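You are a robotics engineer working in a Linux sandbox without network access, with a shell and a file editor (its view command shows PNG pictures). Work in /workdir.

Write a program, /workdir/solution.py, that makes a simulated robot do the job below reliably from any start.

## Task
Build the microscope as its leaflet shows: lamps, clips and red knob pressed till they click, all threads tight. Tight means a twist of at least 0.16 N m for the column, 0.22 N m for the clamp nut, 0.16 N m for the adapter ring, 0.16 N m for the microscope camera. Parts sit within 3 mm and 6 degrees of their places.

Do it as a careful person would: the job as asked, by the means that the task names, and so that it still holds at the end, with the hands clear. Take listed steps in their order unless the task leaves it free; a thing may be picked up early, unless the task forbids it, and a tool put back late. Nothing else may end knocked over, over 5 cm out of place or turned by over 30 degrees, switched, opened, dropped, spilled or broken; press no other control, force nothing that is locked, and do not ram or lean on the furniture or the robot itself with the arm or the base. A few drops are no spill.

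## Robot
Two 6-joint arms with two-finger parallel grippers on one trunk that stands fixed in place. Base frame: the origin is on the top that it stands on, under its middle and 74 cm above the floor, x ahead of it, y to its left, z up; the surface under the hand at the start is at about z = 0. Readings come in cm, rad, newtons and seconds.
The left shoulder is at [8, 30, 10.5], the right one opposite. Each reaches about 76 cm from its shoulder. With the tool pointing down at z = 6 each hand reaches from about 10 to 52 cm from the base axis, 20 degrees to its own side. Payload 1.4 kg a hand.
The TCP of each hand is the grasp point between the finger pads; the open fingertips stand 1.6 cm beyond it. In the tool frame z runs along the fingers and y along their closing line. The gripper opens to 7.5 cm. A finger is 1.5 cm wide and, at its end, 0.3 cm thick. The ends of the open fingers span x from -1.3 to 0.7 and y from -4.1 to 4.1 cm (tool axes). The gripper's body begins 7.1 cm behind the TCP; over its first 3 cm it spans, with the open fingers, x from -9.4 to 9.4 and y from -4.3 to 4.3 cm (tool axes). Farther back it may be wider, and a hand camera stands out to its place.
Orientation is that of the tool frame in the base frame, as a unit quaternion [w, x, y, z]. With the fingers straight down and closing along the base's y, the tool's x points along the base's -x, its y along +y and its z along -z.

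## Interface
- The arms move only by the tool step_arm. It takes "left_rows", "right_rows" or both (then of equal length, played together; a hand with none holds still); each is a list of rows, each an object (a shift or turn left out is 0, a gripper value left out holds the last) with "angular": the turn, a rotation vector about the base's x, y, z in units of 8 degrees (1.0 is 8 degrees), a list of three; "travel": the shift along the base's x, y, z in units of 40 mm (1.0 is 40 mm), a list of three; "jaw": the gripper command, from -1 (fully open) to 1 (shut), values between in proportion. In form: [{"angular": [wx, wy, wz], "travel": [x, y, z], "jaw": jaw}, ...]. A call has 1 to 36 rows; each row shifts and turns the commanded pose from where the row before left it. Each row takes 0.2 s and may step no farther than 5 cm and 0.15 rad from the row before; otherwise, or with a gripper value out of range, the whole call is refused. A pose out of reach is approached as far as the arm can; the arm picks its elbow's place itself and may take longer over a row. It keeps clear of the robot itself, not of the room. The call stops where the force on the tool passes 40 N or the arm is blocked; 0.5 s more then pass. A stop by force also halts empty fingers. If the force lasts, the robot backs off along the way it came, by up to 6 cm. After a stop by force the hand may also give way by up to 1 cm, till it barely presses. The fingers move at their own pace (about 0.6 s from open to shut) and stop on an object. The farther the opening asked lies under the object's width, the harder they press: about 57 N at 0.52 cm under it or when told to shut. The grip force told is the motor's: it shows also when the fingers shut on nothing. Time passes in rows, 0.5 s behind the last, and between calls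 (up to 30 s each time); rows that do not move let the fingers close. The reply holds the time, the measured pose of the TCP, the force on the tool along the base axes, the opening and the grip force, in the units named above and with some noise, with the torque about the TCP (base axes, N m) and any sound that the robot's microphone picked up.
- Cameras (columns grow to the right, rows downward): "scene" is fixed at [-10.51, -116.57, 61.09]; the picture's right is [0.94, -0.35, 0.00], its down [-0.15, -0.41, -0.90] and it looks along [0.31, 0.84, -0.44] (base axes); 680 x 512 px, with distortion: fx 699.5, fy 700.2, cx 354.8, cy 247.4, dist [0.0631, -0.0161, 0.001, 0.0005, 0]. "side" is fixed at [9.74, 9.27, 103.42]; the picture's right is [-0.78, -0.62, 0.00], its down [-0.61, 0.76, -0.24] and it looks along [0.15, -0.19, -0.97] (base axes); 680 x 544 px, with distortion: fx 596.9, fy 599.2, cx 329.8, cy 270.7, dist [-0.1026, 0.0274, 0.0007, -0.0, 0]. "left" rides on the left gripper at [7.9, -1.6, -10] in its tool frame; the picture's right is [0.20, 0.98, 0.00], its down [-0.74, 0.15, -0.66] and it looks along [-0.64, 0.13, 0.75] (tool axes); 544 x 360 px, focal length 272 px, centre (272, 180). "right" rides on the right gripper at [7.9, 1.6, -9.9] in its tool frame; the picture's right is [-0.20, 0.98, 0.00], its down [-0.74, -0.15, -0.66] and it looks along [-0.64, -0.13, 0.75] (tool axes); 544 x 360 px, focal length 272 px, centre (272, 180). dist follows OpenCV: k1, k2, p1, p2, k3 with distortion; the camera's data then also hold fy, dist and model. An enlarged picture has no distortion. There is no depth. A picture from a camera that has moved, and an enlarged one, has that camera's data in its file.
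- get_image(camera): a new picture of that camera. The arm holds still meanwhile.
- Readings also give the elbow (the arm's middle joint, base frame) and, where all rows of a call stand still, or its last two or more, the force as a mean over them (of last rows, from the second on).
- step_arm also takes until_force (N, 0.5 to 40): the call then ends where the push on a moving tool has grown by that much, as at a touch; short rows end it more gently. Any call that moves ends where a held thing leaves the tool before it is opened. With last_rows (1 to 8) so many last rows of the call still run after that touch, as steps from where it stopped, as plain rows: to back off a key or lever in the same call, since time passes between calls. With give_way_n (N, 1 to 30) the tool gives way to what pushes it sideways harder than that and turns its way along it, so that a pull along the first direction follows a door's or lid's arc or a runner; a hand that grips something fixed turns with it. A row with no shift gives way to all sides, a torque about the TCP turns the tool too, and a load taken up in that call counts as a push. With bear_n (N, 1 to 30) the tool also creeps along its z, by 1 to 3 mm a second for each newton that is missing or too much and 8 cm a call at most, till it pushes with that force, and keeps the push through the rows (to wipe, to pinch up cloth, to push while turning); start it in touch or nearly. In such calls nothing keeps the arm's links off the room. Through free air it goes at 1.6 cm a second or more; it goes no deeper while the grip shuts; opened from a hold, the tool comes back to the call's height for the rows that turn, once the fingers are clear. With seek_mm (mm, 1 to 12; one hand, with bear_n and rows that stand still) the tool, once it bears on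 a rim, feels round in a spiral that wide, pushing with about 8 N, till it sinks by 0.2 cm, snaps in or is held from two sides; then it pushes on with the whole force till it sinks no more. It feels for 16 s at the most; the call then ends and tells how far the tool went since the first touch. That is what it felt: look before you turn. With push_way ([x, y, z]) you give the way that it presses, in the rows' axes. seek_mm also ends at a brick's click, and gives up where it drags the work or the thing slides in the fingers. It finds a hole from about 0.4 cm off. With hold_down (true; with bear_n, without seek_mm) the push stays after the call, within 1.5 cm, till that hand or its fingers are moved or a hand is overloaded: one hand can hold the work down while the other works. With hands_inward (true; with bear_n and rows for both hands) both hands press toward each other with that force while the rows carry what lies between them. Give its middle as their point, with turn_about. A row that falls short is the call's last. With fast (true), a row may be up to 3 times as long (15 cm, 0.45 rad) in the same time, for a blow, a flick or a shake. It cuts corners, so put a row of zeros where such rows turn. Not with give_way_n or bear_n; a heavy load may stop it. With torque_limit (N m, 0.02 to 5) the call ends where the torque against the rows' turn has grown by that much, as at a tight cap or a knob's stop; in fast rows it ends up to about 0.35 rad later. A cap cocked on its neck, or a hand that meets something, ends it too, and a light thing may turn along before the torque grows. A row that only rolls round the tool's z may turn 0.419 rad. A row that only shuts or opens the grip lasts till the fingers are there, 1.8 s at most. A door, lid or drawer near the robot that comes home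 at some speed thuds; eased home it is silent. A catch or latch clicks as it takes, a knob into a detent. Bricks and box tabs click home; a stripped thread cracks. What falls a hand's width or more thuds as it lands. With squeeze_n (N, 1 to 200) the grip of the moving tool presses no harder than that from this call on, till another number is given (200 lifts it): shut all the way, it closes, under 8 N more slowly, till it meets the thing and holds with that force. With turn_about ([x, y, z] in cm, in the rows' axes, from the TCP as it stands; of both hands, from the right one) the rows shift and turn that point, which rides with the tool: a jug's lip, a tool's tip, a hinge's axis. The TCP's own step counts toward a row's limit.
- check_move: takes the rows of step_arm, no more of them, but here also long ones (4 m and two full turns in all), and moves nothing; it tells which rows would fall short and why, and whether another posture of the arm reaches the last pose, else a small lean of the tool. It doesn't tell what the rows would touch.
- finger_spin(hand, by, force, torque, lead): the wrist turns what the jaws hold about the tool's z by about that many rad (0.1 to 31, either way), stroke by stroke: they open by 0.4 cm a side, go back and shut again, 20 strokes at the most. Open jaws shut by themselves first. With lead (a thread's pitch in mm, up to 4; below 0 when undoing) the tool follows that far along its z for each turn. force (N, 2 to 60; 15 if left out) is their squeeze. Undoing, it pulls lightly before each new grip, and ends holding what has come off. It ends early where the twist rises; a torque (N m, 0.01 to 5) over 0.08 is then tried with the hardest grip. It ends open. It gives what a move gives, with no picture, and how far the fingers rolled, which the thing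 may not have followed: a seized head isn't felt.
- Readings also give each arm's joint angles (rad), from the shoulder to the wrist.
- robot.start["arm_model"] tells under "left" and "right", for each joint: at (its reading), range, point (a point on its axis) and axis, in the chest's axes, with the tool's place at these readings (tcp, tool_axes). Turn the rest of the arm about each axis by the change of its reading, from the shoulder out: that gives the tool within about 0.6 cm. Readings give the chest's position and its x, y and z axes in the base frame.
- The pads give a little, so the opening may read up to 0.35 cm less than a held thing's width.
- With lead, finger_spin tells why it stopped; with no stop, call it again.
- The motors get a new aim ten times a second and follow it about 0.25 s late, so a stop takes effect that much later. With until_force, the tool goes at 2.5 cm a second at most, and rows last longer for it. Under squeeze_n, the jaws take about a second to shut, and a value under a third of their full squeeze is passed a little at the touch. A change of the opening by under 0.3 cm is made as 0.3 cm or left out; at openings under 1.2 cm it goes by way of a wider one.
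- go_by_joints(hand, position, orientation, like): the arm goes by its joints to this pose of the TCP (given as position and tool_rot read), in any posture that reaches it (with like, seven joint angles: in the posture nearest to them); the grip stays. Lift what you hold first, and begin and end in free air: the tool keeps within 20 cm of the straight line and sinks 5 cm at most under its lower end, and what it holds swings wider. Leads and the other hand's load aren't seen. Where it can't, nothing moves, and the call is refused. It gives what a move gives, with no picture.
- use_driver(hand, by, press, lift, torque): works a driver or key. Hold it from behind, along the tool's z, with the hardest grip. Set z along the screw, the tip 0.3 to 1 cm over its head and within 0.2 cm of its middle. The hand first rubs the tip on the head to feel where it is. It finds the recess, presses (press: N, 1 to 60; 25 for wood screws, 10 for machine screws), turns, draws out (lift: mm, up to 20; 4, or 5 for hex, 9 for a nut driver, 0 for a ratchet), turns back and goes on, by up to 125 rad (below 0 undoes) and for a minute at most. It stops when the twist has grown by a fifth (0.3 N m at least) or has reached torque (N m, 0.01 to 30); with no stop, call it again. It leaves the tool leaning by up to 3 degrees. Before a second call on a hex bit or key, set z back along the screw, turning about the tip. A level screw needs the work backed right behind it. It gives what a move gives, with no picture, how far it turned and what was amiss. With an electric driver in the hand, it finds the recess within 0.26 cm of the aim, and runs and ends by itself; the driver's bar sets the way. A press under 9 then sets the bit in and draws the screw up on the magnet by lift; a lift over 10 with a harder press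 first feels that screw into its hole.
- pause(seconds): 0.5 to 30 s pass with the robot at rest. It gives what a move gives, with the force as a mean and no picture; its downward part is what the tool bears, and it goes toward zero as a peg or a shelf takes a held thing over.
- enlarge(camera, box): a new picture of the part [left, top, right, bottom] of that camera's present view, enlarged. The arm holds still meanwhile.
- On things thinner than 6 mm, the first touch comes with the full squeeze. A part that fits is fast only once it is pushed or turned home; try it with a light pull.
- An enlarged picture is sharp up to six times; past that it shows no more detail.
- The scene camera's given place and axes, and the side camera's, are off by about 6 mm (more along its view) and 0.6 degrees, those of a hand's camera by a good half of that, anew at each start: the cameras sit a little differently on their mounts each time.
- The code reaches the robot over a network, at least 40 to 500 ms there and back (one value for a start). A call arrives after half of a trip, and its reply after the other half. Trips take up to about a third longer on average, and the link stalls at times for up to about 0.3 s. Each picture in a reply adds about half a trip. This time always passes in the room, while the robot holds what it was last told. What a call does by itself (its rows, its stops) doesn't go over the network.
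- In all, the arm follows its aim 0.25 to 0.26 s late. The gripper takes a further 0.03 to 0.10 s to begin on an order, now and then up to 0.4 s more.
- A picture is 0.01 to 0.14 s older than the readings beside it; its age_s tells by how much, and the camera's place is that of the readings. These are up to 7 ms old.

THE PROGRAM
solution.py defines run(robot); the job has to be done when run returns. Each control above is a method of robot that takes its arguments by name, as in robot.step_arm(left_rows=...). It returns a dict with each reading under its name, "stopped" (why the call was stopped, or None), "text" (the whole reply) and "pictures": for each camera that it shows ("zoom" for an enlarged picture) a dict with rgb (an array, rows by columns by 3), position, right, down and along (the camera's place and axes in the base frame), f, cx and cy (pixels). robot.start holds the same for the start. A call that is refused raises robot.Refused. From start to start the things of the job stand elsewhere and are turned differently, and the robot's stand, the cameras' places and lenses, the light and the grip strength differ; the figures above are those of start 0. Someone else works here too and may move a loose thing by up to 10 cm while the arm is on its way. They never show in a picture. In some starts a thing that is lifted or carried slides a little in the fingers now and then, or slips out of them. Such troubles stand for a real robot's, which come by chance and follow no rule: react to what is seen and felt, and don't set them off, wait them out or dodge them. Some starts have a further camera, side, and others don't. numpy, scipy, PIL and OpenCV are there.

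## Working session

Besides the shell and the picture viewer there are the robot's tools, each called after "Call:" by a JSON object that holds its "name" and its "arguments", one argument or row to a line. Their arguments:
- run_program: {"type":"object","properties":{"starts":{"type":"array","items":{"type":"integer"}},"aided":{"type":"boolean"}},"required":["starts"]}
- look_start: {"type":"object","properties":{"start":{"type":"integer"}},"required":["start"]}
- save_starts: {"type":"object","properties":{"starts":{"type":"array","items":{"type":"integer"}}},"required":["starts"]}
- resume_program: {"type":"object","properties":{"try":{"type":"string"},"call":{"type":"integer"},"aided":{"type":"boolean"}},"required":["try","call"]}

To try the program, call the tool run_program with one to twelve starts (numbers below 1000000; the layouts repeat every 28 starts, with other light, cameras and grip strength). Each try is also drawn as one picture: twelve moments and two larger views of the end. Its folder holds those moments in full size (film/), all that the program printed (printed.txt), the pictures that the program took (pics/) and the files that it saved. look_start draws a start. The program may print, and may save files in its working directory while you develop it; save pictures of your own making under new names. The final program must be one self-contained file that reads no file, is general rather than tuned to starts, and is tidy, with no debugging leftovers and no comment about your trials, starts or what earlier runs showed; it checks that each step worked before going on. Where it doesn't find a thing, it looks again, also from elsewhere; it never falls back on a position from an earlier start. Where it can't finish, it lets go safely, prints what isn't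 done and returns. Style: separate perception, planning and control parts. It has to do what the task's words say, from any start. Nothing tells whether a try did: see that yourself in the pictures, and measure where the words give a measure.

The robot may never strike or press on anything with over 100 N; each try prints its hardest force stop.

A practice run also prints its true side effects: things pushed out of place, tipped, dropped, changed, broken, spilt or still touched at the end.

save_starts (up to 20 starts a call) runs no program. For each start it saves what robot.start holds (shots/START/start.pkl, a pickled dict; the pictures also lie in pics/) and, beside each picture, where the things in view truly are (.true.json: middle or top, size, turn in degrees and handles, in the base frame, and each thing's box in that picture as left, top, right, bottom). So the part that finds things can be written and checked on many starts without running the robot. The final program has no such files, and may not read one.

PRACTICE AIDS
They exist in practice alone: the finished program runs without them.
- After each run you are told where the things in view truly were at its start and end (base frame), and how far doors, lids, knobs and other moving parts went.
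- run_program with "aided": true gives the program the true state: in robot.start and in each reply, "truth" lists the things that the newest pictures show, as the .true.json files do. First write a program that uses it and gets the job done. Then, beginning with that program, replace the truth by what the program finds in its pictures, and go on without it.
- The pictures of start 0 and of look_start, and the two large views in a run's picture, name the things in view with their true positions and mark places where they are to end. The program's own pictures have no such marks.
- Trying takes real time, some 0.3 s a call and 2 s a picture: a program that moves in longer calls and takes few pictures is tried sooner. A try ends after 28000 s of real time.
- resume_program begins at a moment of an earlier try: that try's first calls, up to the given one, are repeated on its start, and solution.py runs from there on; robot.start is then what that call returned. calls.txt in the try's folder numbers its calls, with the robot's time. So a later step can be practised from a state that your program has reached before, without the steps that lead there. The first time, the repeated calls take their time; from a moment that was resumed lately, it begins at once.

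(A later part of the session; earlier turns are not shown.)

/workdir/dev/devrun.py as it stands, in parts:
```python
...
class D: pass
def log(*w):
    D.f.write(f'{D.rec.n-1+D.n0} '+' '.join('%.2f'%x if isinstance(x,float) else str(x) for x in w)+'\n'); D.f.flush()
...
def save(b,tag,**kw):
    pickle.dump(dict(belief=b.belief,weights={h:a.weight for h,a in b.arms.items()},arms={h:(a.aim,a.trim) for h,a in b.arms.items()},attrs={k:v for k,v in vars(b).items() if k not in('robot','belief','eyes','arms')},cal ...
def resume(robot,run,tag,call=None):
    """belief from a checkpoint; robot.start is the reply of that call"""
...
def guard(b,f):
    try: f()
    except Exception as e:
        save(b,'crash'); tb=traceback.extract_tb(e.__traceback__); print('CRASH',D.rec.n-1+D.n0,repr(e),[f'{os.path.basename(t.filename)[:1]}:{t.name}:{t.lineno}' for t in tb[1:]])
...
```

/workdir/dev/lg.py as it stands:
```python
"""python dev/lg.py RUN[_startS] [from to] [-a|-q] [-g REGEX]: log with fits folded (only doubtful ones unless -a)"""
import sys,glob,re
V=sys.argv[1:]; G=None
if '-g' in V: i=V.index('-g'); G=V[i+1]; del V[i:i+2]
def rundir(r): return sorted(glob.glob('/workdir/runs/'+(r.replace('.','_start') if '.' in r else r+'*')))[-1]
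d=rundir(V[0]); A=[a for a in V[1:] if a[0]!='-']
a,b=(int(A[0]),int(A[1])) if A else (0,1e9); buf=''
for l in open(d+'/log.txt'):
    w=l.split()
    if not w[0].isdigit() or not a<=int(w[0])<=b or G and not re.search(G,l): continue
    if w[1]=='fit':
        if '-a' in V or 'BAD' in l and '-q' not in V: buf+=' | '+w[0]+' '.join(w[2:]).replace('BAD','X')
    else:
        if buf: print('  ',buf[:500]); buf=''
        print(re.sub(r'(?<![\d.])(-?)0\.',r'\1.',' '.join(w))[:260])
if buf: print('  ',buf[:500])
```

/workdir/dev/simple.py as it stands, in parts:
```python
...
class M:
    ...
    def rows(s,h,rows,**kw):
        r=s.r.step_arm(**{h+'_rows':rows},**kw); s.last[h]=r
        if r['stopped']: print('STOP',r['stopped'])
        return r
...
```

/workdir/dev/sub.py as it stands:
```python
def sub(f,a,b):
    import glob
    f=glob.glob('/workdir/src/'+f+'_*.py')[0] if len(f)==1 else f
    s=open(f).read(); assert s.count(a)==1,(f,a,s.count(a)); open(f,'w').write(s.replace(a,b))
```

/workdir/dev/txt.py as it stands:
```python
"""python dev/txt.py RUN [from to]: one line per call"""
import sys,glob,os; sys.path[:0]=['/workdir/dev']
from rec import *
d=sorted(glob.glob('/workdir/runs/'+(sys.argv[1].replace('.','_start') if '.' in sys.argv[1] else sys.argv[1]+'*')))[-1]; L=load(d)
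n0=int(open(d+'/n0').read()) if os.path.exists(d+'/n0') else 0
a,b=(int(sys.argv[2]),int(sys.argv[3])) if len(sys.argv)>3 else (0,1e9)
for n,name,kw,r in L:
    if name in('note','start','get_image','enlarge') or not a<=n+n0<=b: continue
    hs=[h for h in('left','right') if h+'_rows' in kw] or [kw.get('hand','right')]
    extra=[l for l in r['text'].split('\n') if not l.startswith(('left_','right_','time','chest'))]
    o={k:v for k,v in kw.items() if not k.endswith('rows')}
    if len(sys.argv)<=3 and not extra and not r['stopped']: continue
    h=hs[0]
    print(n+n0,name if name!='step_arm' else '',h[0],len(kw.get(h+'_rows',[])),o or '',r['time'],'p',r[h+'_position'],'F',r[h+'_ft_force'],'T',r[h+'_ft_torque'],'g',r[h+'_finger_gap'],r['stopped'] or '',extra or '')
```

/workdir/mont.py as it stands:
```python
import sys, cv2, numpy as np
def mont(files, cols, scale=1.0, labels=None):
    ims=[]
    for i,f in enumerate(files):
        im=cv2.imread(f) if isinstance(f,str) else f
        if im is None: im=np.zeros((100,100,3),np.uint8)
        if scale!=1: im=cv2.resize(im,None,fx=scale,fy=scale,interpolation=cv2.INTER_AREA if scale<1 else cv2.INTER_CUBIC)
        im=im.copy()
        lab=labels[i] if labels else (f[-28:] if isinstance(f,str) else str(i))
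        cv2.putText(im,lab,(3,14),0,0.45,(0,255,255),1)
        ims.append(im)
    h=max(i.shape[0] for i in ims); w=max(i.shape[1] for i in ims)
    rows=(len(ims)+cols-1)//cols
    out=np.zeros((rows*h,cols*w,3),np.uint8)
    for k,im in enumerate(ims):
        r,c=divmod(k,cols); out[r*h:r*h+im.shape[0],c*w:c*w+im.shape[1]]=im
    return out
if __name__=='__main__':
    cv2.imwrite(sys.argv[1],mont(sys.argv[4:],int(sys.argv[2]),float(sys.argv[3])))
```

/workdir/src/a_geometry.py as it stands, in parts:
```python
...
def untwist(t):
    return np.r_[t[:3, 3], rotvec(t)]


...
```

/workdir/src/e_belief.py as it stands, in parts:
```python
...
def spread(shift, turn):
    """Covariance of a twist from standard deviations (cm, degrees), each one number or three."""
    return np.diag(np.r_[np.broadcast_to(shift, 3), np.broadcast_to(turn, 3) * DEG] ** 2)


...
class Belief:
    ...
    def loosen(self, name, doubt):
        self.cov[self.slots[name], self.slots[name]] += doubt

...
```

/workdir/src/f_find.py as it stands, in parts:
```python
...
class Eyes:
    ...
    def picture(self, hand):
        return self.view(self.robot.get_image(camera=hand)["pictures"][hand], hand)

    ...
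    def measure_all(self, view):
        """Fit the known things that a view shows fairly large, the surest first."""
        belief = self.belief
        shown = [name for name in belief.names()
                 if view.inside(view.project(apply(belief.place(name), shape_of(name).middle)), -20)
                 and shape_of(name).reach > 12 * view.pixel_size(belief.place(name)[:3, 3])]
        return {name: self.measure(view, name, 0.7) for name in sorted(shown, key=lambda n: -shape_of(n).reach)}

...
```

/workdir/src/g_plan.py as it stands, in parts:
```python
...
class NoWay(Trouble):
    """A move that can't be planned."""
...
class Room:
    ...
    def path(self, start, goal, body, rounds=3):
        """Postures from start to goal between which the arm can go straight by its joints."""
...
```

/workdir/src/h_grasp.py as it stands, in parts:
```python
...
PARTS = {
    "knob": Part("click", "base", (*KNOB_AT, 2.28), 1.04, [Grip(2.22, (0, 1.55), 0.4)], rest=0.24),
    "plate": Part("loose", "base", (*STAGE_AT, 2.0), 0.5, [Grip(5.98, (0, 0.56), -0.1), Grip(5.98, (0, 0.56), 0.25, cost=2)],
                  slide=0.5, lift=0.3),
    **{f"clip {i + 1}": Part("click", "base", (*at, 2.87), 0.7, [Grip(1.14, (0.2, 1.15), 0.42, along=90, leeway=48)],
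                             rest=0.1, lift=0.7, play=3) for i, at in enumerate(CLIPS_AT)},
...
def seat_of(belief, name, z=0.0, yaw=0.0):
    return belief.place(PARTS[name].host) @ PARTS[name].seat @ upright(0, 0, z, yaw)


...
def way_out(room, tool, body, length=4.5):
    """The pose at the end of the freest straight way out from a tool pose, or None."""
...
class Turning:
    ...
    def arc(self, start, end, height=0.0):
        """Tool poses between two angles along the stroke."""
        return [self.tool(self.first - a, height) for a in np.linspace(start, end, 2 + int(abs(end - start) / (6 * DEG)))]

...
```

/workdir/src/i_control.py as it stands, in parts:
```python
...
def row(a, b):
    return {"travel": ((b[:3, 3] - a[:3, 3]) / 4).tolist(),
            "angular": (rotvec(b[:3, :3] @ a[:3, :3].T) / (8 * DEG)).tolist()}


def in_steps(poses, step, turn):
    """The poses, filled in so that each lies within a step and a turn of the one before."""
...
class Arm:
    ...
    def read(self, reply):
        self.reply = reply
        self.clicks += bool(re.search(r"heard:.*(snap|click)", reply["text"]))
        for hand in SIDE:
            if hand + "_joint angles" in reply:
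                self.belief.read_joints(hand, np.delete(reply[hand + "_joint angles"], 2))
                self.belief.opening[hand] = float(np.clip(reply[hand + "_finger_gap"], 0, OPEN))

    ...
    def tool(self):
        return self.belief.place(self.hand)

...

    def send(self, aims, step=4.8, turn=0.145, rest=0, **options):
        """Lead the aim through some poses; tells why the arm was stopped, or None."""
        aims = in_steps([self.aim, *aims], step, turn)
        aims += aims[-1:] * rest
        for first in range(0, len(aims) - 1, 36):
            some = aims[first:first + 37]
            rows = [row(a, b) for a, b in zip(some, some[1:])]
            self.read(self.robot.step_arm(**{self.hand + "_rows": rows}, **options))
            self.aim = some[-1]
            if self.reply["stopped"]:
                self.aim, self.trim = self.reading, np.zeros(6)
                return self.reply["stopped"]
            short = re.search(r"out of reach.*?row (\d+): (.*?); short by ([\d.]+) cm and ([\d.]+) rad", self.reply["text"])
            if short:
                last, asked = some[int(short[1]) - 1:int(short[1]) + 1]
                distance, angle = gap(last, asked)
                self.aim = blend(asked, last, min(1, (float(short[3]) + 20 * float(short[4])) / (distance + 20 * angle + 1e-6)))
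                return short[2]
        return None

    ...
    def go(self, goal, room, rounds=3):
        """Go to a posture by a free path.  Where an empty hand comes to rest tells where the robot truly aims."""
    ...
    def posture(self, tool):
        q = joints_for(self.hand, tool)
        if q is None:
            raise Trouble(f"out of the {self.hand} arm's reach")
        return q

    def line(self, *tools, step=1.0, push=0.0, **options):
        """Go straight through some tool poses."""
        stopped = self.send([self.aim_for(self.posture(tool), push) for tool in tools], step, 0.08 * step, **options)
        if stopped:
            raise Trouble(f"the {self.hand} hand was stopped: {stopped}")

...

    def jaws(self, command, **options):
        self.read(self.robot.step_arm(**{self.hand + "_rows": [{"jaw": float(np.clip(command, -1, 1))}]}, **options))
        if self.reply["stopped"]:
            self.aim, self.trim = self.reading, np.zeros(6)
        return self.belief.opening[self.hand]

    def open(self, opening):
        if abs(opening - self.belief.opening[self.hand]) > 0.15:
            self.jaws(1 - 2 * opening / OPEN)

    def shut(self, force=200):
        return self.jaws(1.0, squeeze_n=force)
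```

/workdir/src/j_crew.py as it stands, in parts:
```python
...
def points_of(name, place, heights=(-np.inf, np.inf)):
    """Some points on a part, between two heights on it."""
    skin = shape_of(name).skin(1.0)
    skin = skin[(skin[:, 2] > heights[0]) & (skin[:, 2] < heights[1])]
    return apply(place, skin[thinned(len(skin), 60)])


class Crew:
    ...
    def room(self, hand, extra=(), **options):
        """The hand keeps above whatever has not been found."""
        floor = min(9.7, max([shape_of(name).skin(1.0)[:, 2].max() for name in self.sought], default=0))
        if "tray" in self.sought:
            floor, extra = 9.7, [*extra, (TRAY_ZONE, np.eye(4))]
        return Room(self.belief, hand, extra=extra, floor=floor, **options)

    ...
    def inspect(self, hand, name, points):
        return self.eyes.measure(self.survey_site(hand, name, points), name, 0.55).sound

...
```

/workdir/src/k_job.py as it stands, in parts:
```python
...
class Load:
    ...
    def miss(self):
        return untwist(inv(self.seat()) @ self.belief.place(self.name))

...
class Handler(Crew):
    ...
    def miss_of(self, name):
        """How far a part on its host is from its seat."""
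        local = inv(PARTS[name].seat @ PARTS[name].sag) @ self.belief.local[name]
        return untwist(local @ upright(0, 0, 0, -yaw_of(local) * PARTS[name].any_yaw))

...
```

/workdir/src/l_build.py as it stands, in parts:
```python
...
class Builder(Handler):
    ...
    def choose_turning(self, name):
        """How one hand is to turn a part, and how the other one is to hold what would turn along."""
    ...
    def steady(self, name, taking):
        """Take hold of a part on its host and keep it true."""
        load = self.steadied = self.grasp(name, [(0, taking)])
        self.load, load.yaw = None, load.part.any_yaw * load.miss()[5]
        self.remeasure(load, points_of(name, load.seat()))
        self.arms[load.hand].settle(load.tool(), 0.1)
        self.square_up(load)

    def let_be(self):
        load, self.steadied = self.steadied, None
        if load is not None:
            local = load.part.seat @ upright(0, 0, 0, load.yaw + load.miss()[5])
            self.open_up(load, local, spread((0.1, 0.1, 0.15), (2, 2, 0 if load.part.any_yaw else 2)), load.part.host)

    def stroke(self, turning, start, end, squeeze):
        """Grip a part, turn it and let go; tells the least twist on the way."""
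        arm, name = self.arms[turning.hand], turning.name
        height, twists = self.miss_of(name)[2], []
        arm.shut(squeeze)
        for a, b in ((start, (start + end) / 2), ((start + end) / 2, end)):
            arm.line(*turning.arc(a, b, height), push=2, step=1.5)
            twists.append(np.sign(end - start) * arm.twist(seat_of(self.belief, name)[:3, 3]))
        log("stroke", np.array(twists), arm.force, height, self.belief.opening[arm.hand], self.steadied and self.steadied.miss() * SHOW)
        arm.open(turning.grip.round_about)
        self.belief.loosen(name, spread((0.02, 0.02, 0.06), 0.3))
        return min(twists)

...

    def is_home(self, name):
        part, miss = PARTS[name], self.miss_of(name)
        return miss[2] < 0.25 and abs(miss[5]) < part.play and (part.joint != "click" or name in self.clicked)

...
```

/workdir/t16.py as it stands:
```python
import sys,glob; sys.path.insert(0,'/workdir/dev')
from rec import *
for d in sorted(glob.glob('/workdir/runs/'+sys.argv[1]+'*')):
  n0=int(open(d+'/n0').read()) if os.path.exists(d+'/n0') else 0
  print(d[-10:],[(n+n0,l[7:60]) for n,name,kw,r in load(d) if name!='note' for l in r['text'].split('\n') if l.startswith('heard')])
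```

```bash
cd /workdir && python dev/lg.py 034 -q | cut -c1-130; python t16.py 034
```

```text
784 TURN left 56.00 108.00 .50
786 TAKE screen bracket right 42.00 180.00 .25 (12, 0)
794 at grasp [-.14 -.01 -.11 .08 -.07 -.02]
795 width 2.18 2.30
797 remeasured right 1 [-.03 .05 .34 2.25 7.03 -.76]
800 remeasured left 1 [-.08 -. .35 1.71 7.27 -.53]
806 squaring [-.01 .04 .16 .1 .19 -.25]
817 stroke [.06 .09] [-4.6 1.7 -.2] .78 3.51 [-.02 .05 .13 .01 .24 -.25]
824 stroke [.08 .1 ] [-5.1 2.8 .5] .78 3.51 [-.02 .05 .13 .01 .24 -.25]
831 stroke [.12 .1 ] [-4.7 3. .2] .74 3.51 [-.02 .05 .13 .01 .24 -.25]
839 stroke [.06 .06] [-2.8 2. 1.2] .68 3.51 [-. .09 .08 .11 .18 -.22]
847 stroke [.09 .1 ] [-5. 3.3 .4] .64 3.51 [ .01 .06 .02 . .16 -.22]
855 stroke [.04 .08] [-4.9 1.9 .3] .56 3.47 [ .01 .06 .02 -.01 .17 -.22]
863 stroke [.09 .08] [-1.9 .7 .2] .58 3.47 [ . .09 .09 .22 .21 -.22]
870 stroke [.08 .02] [ 1. -2.7 2.4] .52 3.47 [ . .09 .09 .21 .21 -.22]
878 stroke [.1 .08] [-3.3 2. -.5] .48 3.47 [ .04 .1 .05 .22 .11 -.24]
885 stroke [.04 .11] [-6.2 2.7 .6] .46 3.47 [ .04 .06 -.01 .11 .08 -.24]
892 stroke [.07 .15] [-5.4 .5 .2] .39 3.47 [ .04 .06 -.01 .11 .09 -.24]
899 stroke [.06 .14] [ .4 -1.2 1.4] .39 3.47 [ .04 .06 -.01 .11 .09 -.24]
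907 stroke [.07 .11] [-6.8 2.6 .6] .32 3.51 [ .04 .11 -.03 .06 .07 -.15]
915 stroke [.08 .08] [-4. 3. -.7] .30 3.47 [ .04 .11 -.03 .06 .07 -.15]
922 stroke [.08 .06] [ 3.6 -1.7 4.8] .26 3.47 [ .04 .07 -.04 -.06 .06 -.16]
929 stroke [.07 .01] [ 5.7 -2.3 4. ] .22 3.51 [ .04 .07 -.04 -.06 .05 -.16]
936 stroke [.05 .06] [ 1.8 -.2 .1] .17 3.47 [ .06 .09 -.07 .02 -. -.08]
943 stroke [.05 .11] [-4.3 1. -.7] .09 3.51 [ .08 .14 -.1 .23 -.09 -.01]
951 stroke [.11 .07] [-2.7 1.8 -.5] .08 3.47 [ .11 .19 -.08 .36 -.18 -.02]
959 stroke [.19 .15] [-2.9 1.3 .2] .03 3.51 [ .15 .19 -.12 .41 -.29 .01]
966 stroke [.17 .31] [-5.6 1.9 .2] .01 3.51 [ .15 .19 -.08 .3 -.3 -.12]
973 stroke [.22 .51] [-7.7 -1.1 .8] -.07 3.47 [ .09 .14 -.08 .3 -.29 -.01]
980 stroke [.39 .53] [-5.8 -1.9 -.6] -.07 3.39 [ .09 .14 -.08 .3 -.3 -.01]
986 SAVED nut wall 1277 cpu 18
034_start1 []
```

```bash
cd /workdir && python dev/ov.py 034 799 810 857 924 968 976; ls runs/034_start1/film | head -20; python dev/lg.py 034 784 815 -a | cut -c1-420
```

```text
00_1058s.png
01_1114s.png
02_1114s.png
03_1173s.png
04_1235s.png
05_1303s.png
06_1303s.png
07_1373s.png
08_1448s.png
09_1525s.png
10_1525s.png
11_1548s.png
784 TURN left 56.00 108.00 .50
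786 TAKE screen bracket right 42.00 180.00 .25 (12, 0)
    | 787r screen bracket 300 0.76/2.0 | 787r focus arm 181 0.84/1.6 | 787r lamp bracket 98 0.83/1.7 | 787r lens 29 0.79/0.6 | 787r camera 44 0.82/0.8 | 787r lamp 1 40 0.94/0.7 | 787r ring light 93 0.84/0.6 | 787r spacer 18 0.72/0.9 X | 787r nut 35 0.94/0.5 | 787r collar 35 0.91/1.0 | 787r washer 34 0.50/0.1 X | 788r lamp bracket 168 0.65/1.7 | 788r collar 15 1.00/1.0 X | 788r spacer 43 0.63/1.0 | 788r nut 75 0.83/0.
794 at grasp [-.14 -.01 -.11 .08 -.07 -.02]
795 width 2.18 2.30
    | 796r column 26 0.96/0.3 | 796r screen bracket 232 0.70/0.8 | 796r focus arm 152 0.86/1.2 | 796r lamp bracket 148 0.92/1.2 | 796r lens 56 0.82/0.7 | 796r camera 59 0.64/0.6 X | 796r lamp 1 39 0.96/0.6 | 796r ring light 71 0.93/0.4 | 796r spacer 40 0.65/0.7 X | 796r nut 29 0.79/0.6 | 796r collar 37 0.92/0.4 | 796r washer 14 0.36/0.1 X | 797r spacer 59 0.86/0.7 | 797r nut 115 0.57/0.8 X | 797r focus arm 237 0.77/2
797 remeasured right 1 [-.03 .05 .34 2.25 7.03 -.76]
    | 799l screen bracket 216 0.80/3.0 | 799l focus arm 256 0.82/2.7 | 799l monitor 74 0.92/3.0 | 799l nut 78 0.96/1.0 | 799l washer 36 0.67/0.3 X | 800l nut 200 0.97/1.4 | 800l focus arm 282 0.88/1.7 | 800l washer 139 0.72/2.1 | 800l screen bracket 300 0.76/2.8
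800 remeasured left 1 [-.08 -. .35 1.71 7.27 -.53]
    | 805l nut 199 0.94/0.9 | 805l focus arm 300 0.76/1.6 | 805l washer 139 0.29/0.6 X | 805l screen bracket 300 0.85/2.4 | 806r spacer 61 0.92/0.6 | 806r nut 49 0.67/1.7 | 806r focus arm 242 0.76/2.8 | 806r washer 70 0.17/0.2 X | 806r screen bracket 238 0.80/0.7
806 squaring [-.01 .04 .16 .1 .19 -.25]
    | 809l screen bracket 177 0.80/2.3 | 809l monitor 53 0.92/0.9 | 809l nut 121 0.96/0.8 | 809l washer 67 0.12/0.2 X | 810l focus arm 91 0.91/2.8 | 810l washer 300 0.33/2.2 X | 810l column 50 0.30/0.4 X | 810l nut 284 0.84/1.9 | 812l focus arm 147 0.94/2.1 | 812l washer 300 0.46/1.3 X | 812l column 35 0.57/0.8 X | 812l nut 228 0.82/2.3
```

View /workdir/v/a.png

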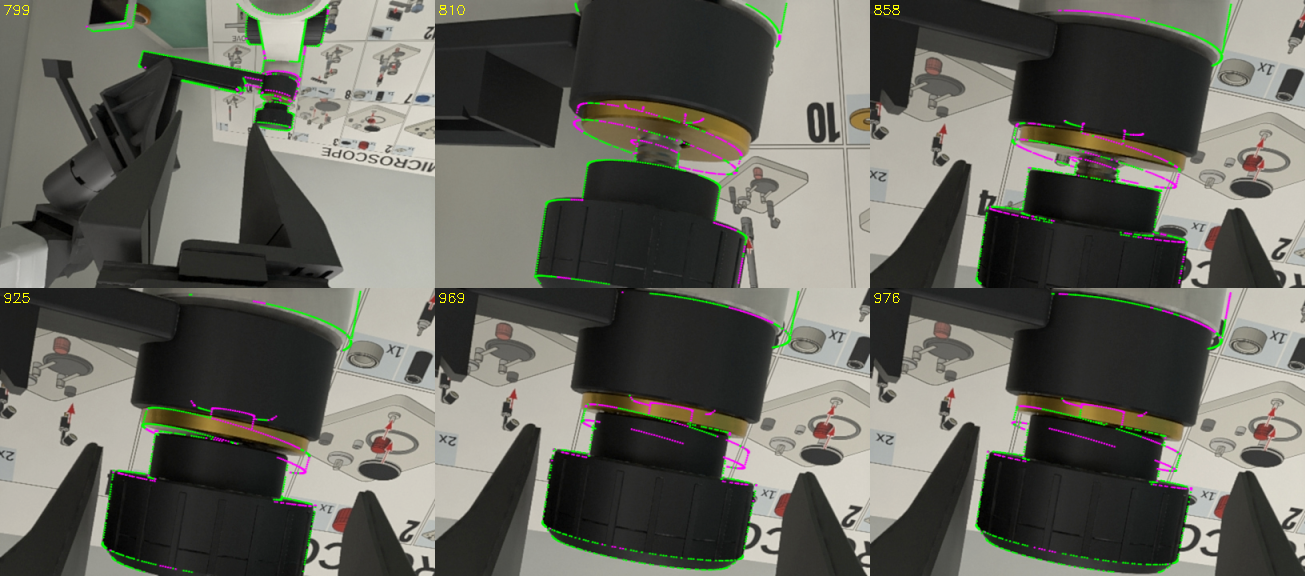

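```bash
cd /workdir && python - <<'EOF'
import cv2,glob,numpy as np
F=sorted(glob.glob('runs/034_start1/film/*.png')); 
ims=[cv2.imread(F[i]) for i in (3,4,5,7,8,9,11)]; print(ims[0].shape)
c=[cv2.resize(im[110:300,380:560],None,fx=1.7,fy=1.7,interpolation=cv2.INTER_CUBIC) for im in ims]
cv2.imwrite('v/a.png',np.vstack([np.hstack(c[:4]),np.hstack(c[4:]+[c[0]*0])]))
EOF
```

```text
(400, 640, 3)
```

View /workdir/v/a.png

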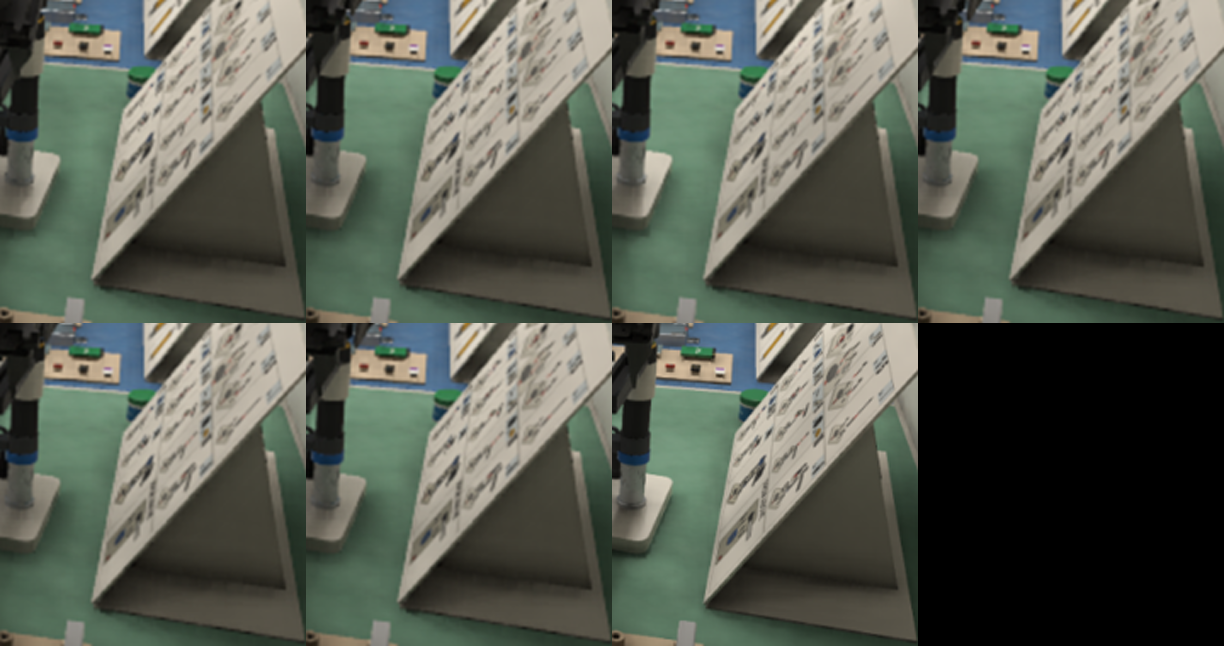

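```bash
cd /workdir && python - <<'EOF'
import sys; sys.path.insert(0,'dev')
from sub import sub
sub('i','''    def send(self, aims, step=4.8, turn=0.145, rest=0, **options):
        """Lead the aim through some poses; tells why the arm was stopped, or None."""
        aims = in_steps([self.aim, *aims], step, turn)
        aims += aims[-1:] * rest
''','''    def send(self, aims, step=4.8, turn=0.145, rest=0, opening=None, **options):
        """Set the fingers and lead the aim through some poses; tells why the arm was stopped, or None."""
        aims = in_steps([self.aim, *aims], step, turn)
        aims = aims[:opening is not None] + aims + aims[-1:] * rest
''')
sub('i','''            rows = [row(a, b) for a, b in zip(some, some[1:])]
''','''            rows = [row(a, b) for a, b in zip(some, some[1:])]
            if opening is not None and first == 0:
                rows[0] = {"jaw": float(1 - 2 * opening / OPEN)}
''')
s=open('src/i_control.py').read(); i=s.index('    def jaws(')
open('src/i_control.py','w').write(s[:i]+'''    def open(self, opening):
        if abs(opening - self.belief.opening[self.hand]) > 0.15:
            self.send([], opening=opening)

    def shut(self, force=200):
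        self.send([], opening=0, squeeze_n=force)
        return self.belief.opening[self.hand]
''')
sub('h','''2 + int(abs(end - start) / (6 * DEG)))]''','''2 + int(abs(end - start) / (7.9 * DEG)))]''')
s=open('src/l_build.py').read()
i=s.index('    def stroke(self'); j=s.index('    def is_home')
s=s[:i]+'''    def stroke(self, turning, at, start, end, squeeze):
        """Swing the open hand to the start, grip and turn; tells the twist at the end."""
        arm, name = self.arms[turning.hand], turning.name
        height = self.miss_of(name)[2]
        arm.line(*turning.arc(at, start, height)[1:], step=1.9, opening=turning.grip.round_about)
        self.belief.loosen(name, spread((0.02, 0.02, 0.06), 0.3))
        self.inspect(arm.hand, name, points_of(name, seat_of(self.belief, name, -1), (-1, 4)))
        arm.line(*turning.arc(start, end, height)[1:], push=2, step=1.9, opening=0, squeeze_n=squeeze, rest=1)
        twist = np.sign(end - start) * arm.twist(seat_of(self.belief, name)[:3, 3])
        log("stroke", twist, arm.force, height, self.belief.opening[arm.hand], self.steadied and self.steadied.miss() * SHOW)
        return twist

    def screw(self, name):
        belief, thread = self.belief, PARTS[name].thread
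        turning, taking = self.choose_turning(name)
        hand, length = turning.hand, turning.length
        arm = self.arms[hand]
        log("TURN", hand, turning.lean / DEG, length / DEG, turning.grip.tip)
        if taking:
            self.steady(thread.drags, taking)
        middle = turning.tool(turning.first - length / 2, self.miss_of(name)[2])
        hover = way_out(self.room(hand), middle, turning.body)
        if hover is None:
            raise NoWay(f"no way to the {name}")
        arm.open(turning.grip.round_about)
        self.go(hand, arm.posture(hover), turning.arc(0, length)[::4])
        self.eyes.measure_all(self.eyes.picture(hand))
        self.inspect(hand, name, points_of(name, seat_of(belief, name, -1), (-1, 4)))
        arm.line(turning.tool(turning.first - length / 2, self.miss_of(name)[2]))
        at, squeeze, twists = length / 2, thread.squeeze, []
        for _ in range(int(60 / length)):
            twists.append(self.stroke(turning, at, 0, length, squeeze))
            at, free = length, np.median([0.1] + [twist for twist in twists if twist < 0.2])
            if len(twists) > 1 and min(twists[-2:]) - free > 1.5 * thread.tight:
                break
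            if len(twists) > 1 and min(twists[-2:]) - free > 0.12:
                squeeze *= 1.3
        arm.line(*turning.arc(at, length / 2, self.miss_of(name)[2]), step=1.9, opening=turning.grip.round_about)
        arm.line(hover)
        self.let_be()

'''+s[j:]
open('src/l_build.py','w').write(s)
EOF
cat > solution.py <<'EOF'
import sys; sys.path.insert(0,'/workdir/dev')
from devrun import *
def run(robot):
    robot,b,B,S=resume(robot,'033','nut on')
    os_=b.stroke; N=[0]
    def mon():
        for n in ('lamp bracket','focus arm'): B.loosen(n,spread(.02,(.3,.3,1)))
        b.eyes.measure_all(b.eyes.picture('right')); log('MON',*[(inv(PARTS[n].seat)@B.local[n]).tolist() and untwist(inv(PARTS[n].seat)@B.local[n])[2:]*SHOW[2:] for n in ('lamp bracket','focus arm')],int(time.time()-D.t0))
    def stroke(*a):
        if N[0]%2==0 or N[0]>17: mon()
        N[0]+=1; return os_(*a)
    b.stroke=stroke
    def main():
        b.screw('nut'); mon(); save(b,'nut')
    guard(b,main)
EOF
```

```text
(no output)
```

Call:
{"name": "resume_program", "arguments": {
  "try": "033_start1",
  "call": 784
}}

```text
start 1: the program crashed; ended at 1443 s after 117 calls; force stops 0; side effects: scope shelf is still touched; picture: runs/035_start1/film.png
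truly, at the start (base frame, cm): microscope base middle [32.2, -7.7, 2.0], turned -97.0 degrees; stage plate middle [32.0, -42.8, 1.8], turned -90.0 degrees; collar middle [24.8, 19.3, 0.6], turned -99.0 degrees; lamp bracket middle [27.2, 6.9, 1.0], turned -92.0 degrees; ring light middle [40.3, -25.1, 1.1], turned -68.0 degrees; spacer tube middle [30.3, 14.9, 2.3], turned -68.0 degrees; focus arm middle [26.5, -22.3, 2.0], turned -91.0 degrees; screen bracket middle [44.2, 16.5, 0.9], turned -97.0 degrees; brass washer middle [33.6, -34.6, 1.7], turned -90.0 degrees; zoom lens middle [31.7, 22.1, 4.8], turned -113.0 degrees; small monitor middle [47.4, -43.8, 4.4], turned -90.0 degrees; stage clip middle [40.4, -43.3, 1.9], turned -90.0 degrees; spot lamp middle [39.9, -33.6, 4.4], turned -90.0 degrees; stage clip middle [40.4, -47.8, 1.9], turned -90.0 degrees; spot lamp middle [39.9, -38.3, 4.4], turned -90.0 degrees; dimmer knob middle [38.0, 11.9, 0.9], turned -81.0 degrees
truly, at the end (base frame, cm): microscope base middle [32.2, -7.7, 2.0], turned -97.0 degrees; stage plate middle [29.7, -7.3, 2.3], turned 36.0 degrees; collar middle [39.6, -8.5, 8.2], turned -161.0 degrees; lamp bracket middle [33.8, -7.9, 9.8], turned -97.0 degrees; ring light middle [29.6, -7.4, 10.2], turned -80.0 degrees; spacer tube middle [39.6, -8.5, 13.0], turned -140.0 degrees; focus arm middle [34.2, -8.0, 17.3], turned -95.0 degrees; screen bracket middle [38.9, -15.3, 20.2], turned -97.0 degrees; brass washer middle [39.7, -8.5, 21.0], turned -68.0 degrees; zoom lens middle [31.7, 22.1, 4.8], turned -113.0 degrees; small monitor middle [47.4, -43.8, 4.4], turned -90.0 degrees; stage clip middle [32.4, -5.5, 3.1], turned -96.0 degrees; spot lamp middle [35.9, -2.2, 5.6],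 turned -96.0 degrees; stage clip middle [31.9, -9.8, 3.1], turned -96.0 degrees; spot lamp middle [34.5, -13.8, 5.6], turned -97.0 degrees; dimmer knob middle [23.1, -12.4, 3.2], turned 159.0 degrees
Traceback (most recent call last):
  File "/workdir/dev/devrun.py", line 44, in guard
    try: f()
         ~^^
  File "solution.py", line 14, in main
    b.screw('nut'); mon(); save(b,'nut')
    ~~~~~~~^^^^^^^
  File "/workdir/src/l_build.py", line 69, in screw
    twists.append(self.stroke(turning, at, 0, length, squeeze))
                  ~~~~~~~~~~~^^^^^^^^^^^^^^^^^^^^^^^^^^^^^^^^^
  File "solution.py", line 11, in stroke
    N[0]+=1; return os_(*a)
                    ~~~^^^^
  File "/workdir/src/l_build.py", line 45, in stroke
    arm.line(*turning.arc(start, end, height)[1:], push=2, step=1.9, opening=0, squeeze_n=squeeze, rest=1)
    ~~~~~~~~^^^^^^^^^^^^^^^^^^^^^^^^^^^^^^^^^^^^^^^^^^^^^^^^^^^^^^^^^^^^^^^^^^^^^^^^^^^^^^^^^^^^^^^^^^^^^^
  File "/workdir/src/i_control.py", line 129, in line
    raise Trouble(f"the {self.hand} hand was stopped: {stopped}")
g_plan.Trouble: the left hand was stopped: stopped in row 14 (left hand): the held thing left the tool; the commanded pose is now the measured one

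During handling of the above exception, another exception occurred:

Traceback (most recent call last):
  File "solution.py", line 15, in run
    guard(b,main)
    ~~~~~^^^^^^^^
  File "/workdir/dev/devrun.py", line 46, in guard
    save(b,'crash'); tb=traceback.extract_tb(e.__traceback__); print('CRASH',D.rec.n-1+D.n0,repr(e),[f'{os.path.basename(t.filename)[:1]}:{t.name}:{t.lineno}' for t in tb[1:]])
    ~~~~^^^^^^^^^^^
  File "/workdir/dev/devrun.py", line 28, in save
    pickle.dump(dict(belief=b.belief,weights={h:a.weight for h,a in b.arms.items()},arms={h:(a.aim,a.trim) for h,a in b.arms.items()},attrs={k:v for k,v in vars(b).items() if k not in('robot','belief','eyes','arms')},call=D.rec.n-1+D.n0,**kw),open(f'state_{tag}.pkl','wb')); log('SAVED',tag,'wall %d cpu %d'%(time.time()-D.t0,time.process_time()))
    ~~~~~~~~~~~^^^^^^^^^^^^^^^^^^^^^^^^^^^^^^^^^^^^^^^^^^^^^^^^^^^^^^^^^^^^^^^^^^^^^^^^^^^^^^^^^^^^^^^^^^^^^^^^^^^^^^^^^^^^^^^^^^^^^^^^^^^^^^^^^^^^^^^^^^^^^^^^^^^^^^^^^^^^^^^^^^^^^^^^^^^^^^^^^^^^^^^^^^^^^^^^^^^^^^^^^^^^^^^^^^^^^^^^^^^^^^^^^^^^^^^^^^^^^^^^^^^^^^^^^^^^^^^^^^
AttributeError: Can't get local object 'run.<locals>.stroke'
```

```bash
cd /workdir && python dev/lg.py 035 -q -g "stroke|MON" | cut -c1-110; python dev/txt.py 035 896 902 | cut -c1-330; sed -i "s/if k not in('robot','belief','eyes','arms')}/if k not in('robot','belief','eyes','arms') and not callable(v)}/" dev/devrun.py
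```

```text
811 MON [ .06 1.46 -.56 -1.72] [.09 1.24 .64 .03] 80
814 stroke -.01 [-1.3 .5 -.4] .77 3.51 [-.06 .05 .1 .2 .24 .04]
817 stroke .00 [ 2.9 -1.7 3.9] .76 3.47 [-.06 .04 .1 .28 .24 .12]
818 MON [ .04 1.41 -.62 -1.84] [.06 1.16 .73 .23] 149
821 stroke .04 [-1.2 -.5 .2] .72 3.47 [-.06 .05 .1 .18 .23 -. ]
824 stroke .07 [-2.2 -.7 .4] .71 3.51 [-.06 .03 .07 .13 .22 -.01]
825 MON [ .03 1.28 -.74 -1.68] [.06 1.07 .8 .35] 224
828 stroke -.01 [-1.6 -.7 .1] .68 3.51 [-.1 .01 .11 .13 .33 .05]
831 stroke .00 [-1.6 .5 . ] .62 3.47 [-.09 .02 .11 .13 .34 .04]
832 MON [ .03 1.18 -.89 -1.67] [.05 .89 .8 .43] 294
835 stroke .06 [ 6.4 -5.1 6. ] .56 3.47 [-.08 .01 .1 .13 .3 .05]
838 stroke .05 [-2.8 .8 -.2] .51 3.47 [-.06 .02 .07 .14 .23 .04]
839 MON [ .03 1.22 -.93 -1.42] [.06 .94 .96 .92] 364
842 stroke .02 [-2.1 .5 -.4] .51 3.47 [-.07 .01 .07 .15 .24 .06]
845 stroke .02 [-1.6 .5 .1] .45 3.47 [-.07 .01 .07 .15 .24 .06]
846 MON [ .02 1.29 -.9 -1.42] [.04 .9 1. 1.22] 437
849 stroke -.05 [ .1 -.3 1.8] .41 3.47 [-.07 .01 .07 .16 .25 .07]
852 stroke .07 [-2.3 1.3 -.5] .35 3.47 [-.07 .01 .07 .16 .25 .07]
853 MON [ .03 1.29 -.95 -1.31] [.04 .92 1.03 1.22] 507
856 stroke -.00 [ 5.2 -3.7 4. ] .33 3.47 [-.08 . .07 .16 .24 .07]
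859 stroke .04 [-2.1 -.7 .5] .29 3.47 [-.08 . .07 .16 .24 .07]
860 MON [ .03 1.31 -.93 -1.17] [.04 .87 1.06 1.32] 574
863 stroke .09 [-2.2 -.2 .4] .25 3.47 [-.08 . .07 .16 .24 .08]
866 stroke .02 [-6.4 4.5 -1.1] .22 3.47 [-.08 . .07 .16 .24 .08]
867 MON [ .03 1.35 -.89 -1.13] [.04 .85 1.08 1.46] 651
870 stroke .04 [-1.7 -.5 .3] .19 3.47 [-.08 . .07 .16 .24 .08]
873 stroke .06 [-1.5 .1 .5] .13 3.47 [-.03 .03 .01 .35 .09 .18]
874 MON [ .03 1.13 -.82 -1.07] [.04 .48 1.12 1.69] 731
877 stroke .07 [-2.3 .3 -.4] .10 3.47 [-.02 .08 -. .59 .04 .25]
878 MON [ .03 .86 -.8 -1.47] [.03 .1 1.29 1.27] 769
881 stroke .10 [-2.1 .3 .2] .04 3.47 [-.01 .03 -.02 .38 . .16]
882 MON [ .02 .48 -.78 -1.41] [ .02 -.23 1.31 1.45] 811
885 stroke .42 [-3.5 -2.4 .3] .10 3.39 [ .03 .06 .03 .49 -.1 .02]
886 MON [ .02 .38 -.87 -1.31] [ .02 -.35 1.26 1.4 ] 863
889 stroke .16 [-2.8 -1.3 -.2] .06 3.39 [ .02 .06 .03 .46 -.11 .02]
890 MON [ .02 .33 -.91 -1.19] [-. -.44 1.18 1.56] 914
893 stroke .27 [-2.7 -2.5 . ] .02 3.39 [-. .09 .04 .56 -.09 .05]
894 MON [ .01 .41 -.92 -1.38] [-.02 -.45 1.08 1.29] 964
897 stroke .32 [-1.4 -3.6 2.1] -.00 3.31 [-.01 .07 .03 .53 -.09 .06]
898 MON [ .01 .38 -1. -1.23] [-.02 -.44 1.05 1.35] 1019
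897  l 17 {'squeeze_n': 22} 1432.0 p [39.49, -10.1, 23.55] F [-1.4, -3.6, 2.1] T [0.02, -0.03, 0.33] g 3.31  ["left joints allow a turn about the tool's z of: [1.047, -0.349]"]
899  l 15  1436.8 p [39.41, -8.77, 23.69] F [1.4, -5.3, 3.5] T [0.06, 0.04, -0.05] g 4.91  ["left joints allow a turn about the tool's z of: [0.175, -1.047]"]
901  l 17 {'squeeze_n': 28.6} 1442.6 p [39.57, -10.47, 25.39] F [-0.1, 0.0, -0.5] T [-0.04, -0.03, -0.06] g 0.0 stopped in row 14 (left hand): the held thing left the tool; the commanded pose is now the measured one ["left joints allow a turn about the tool's z of: [1.396, -2.618]", 'stopped in row 14 (left hand): the held thing
```

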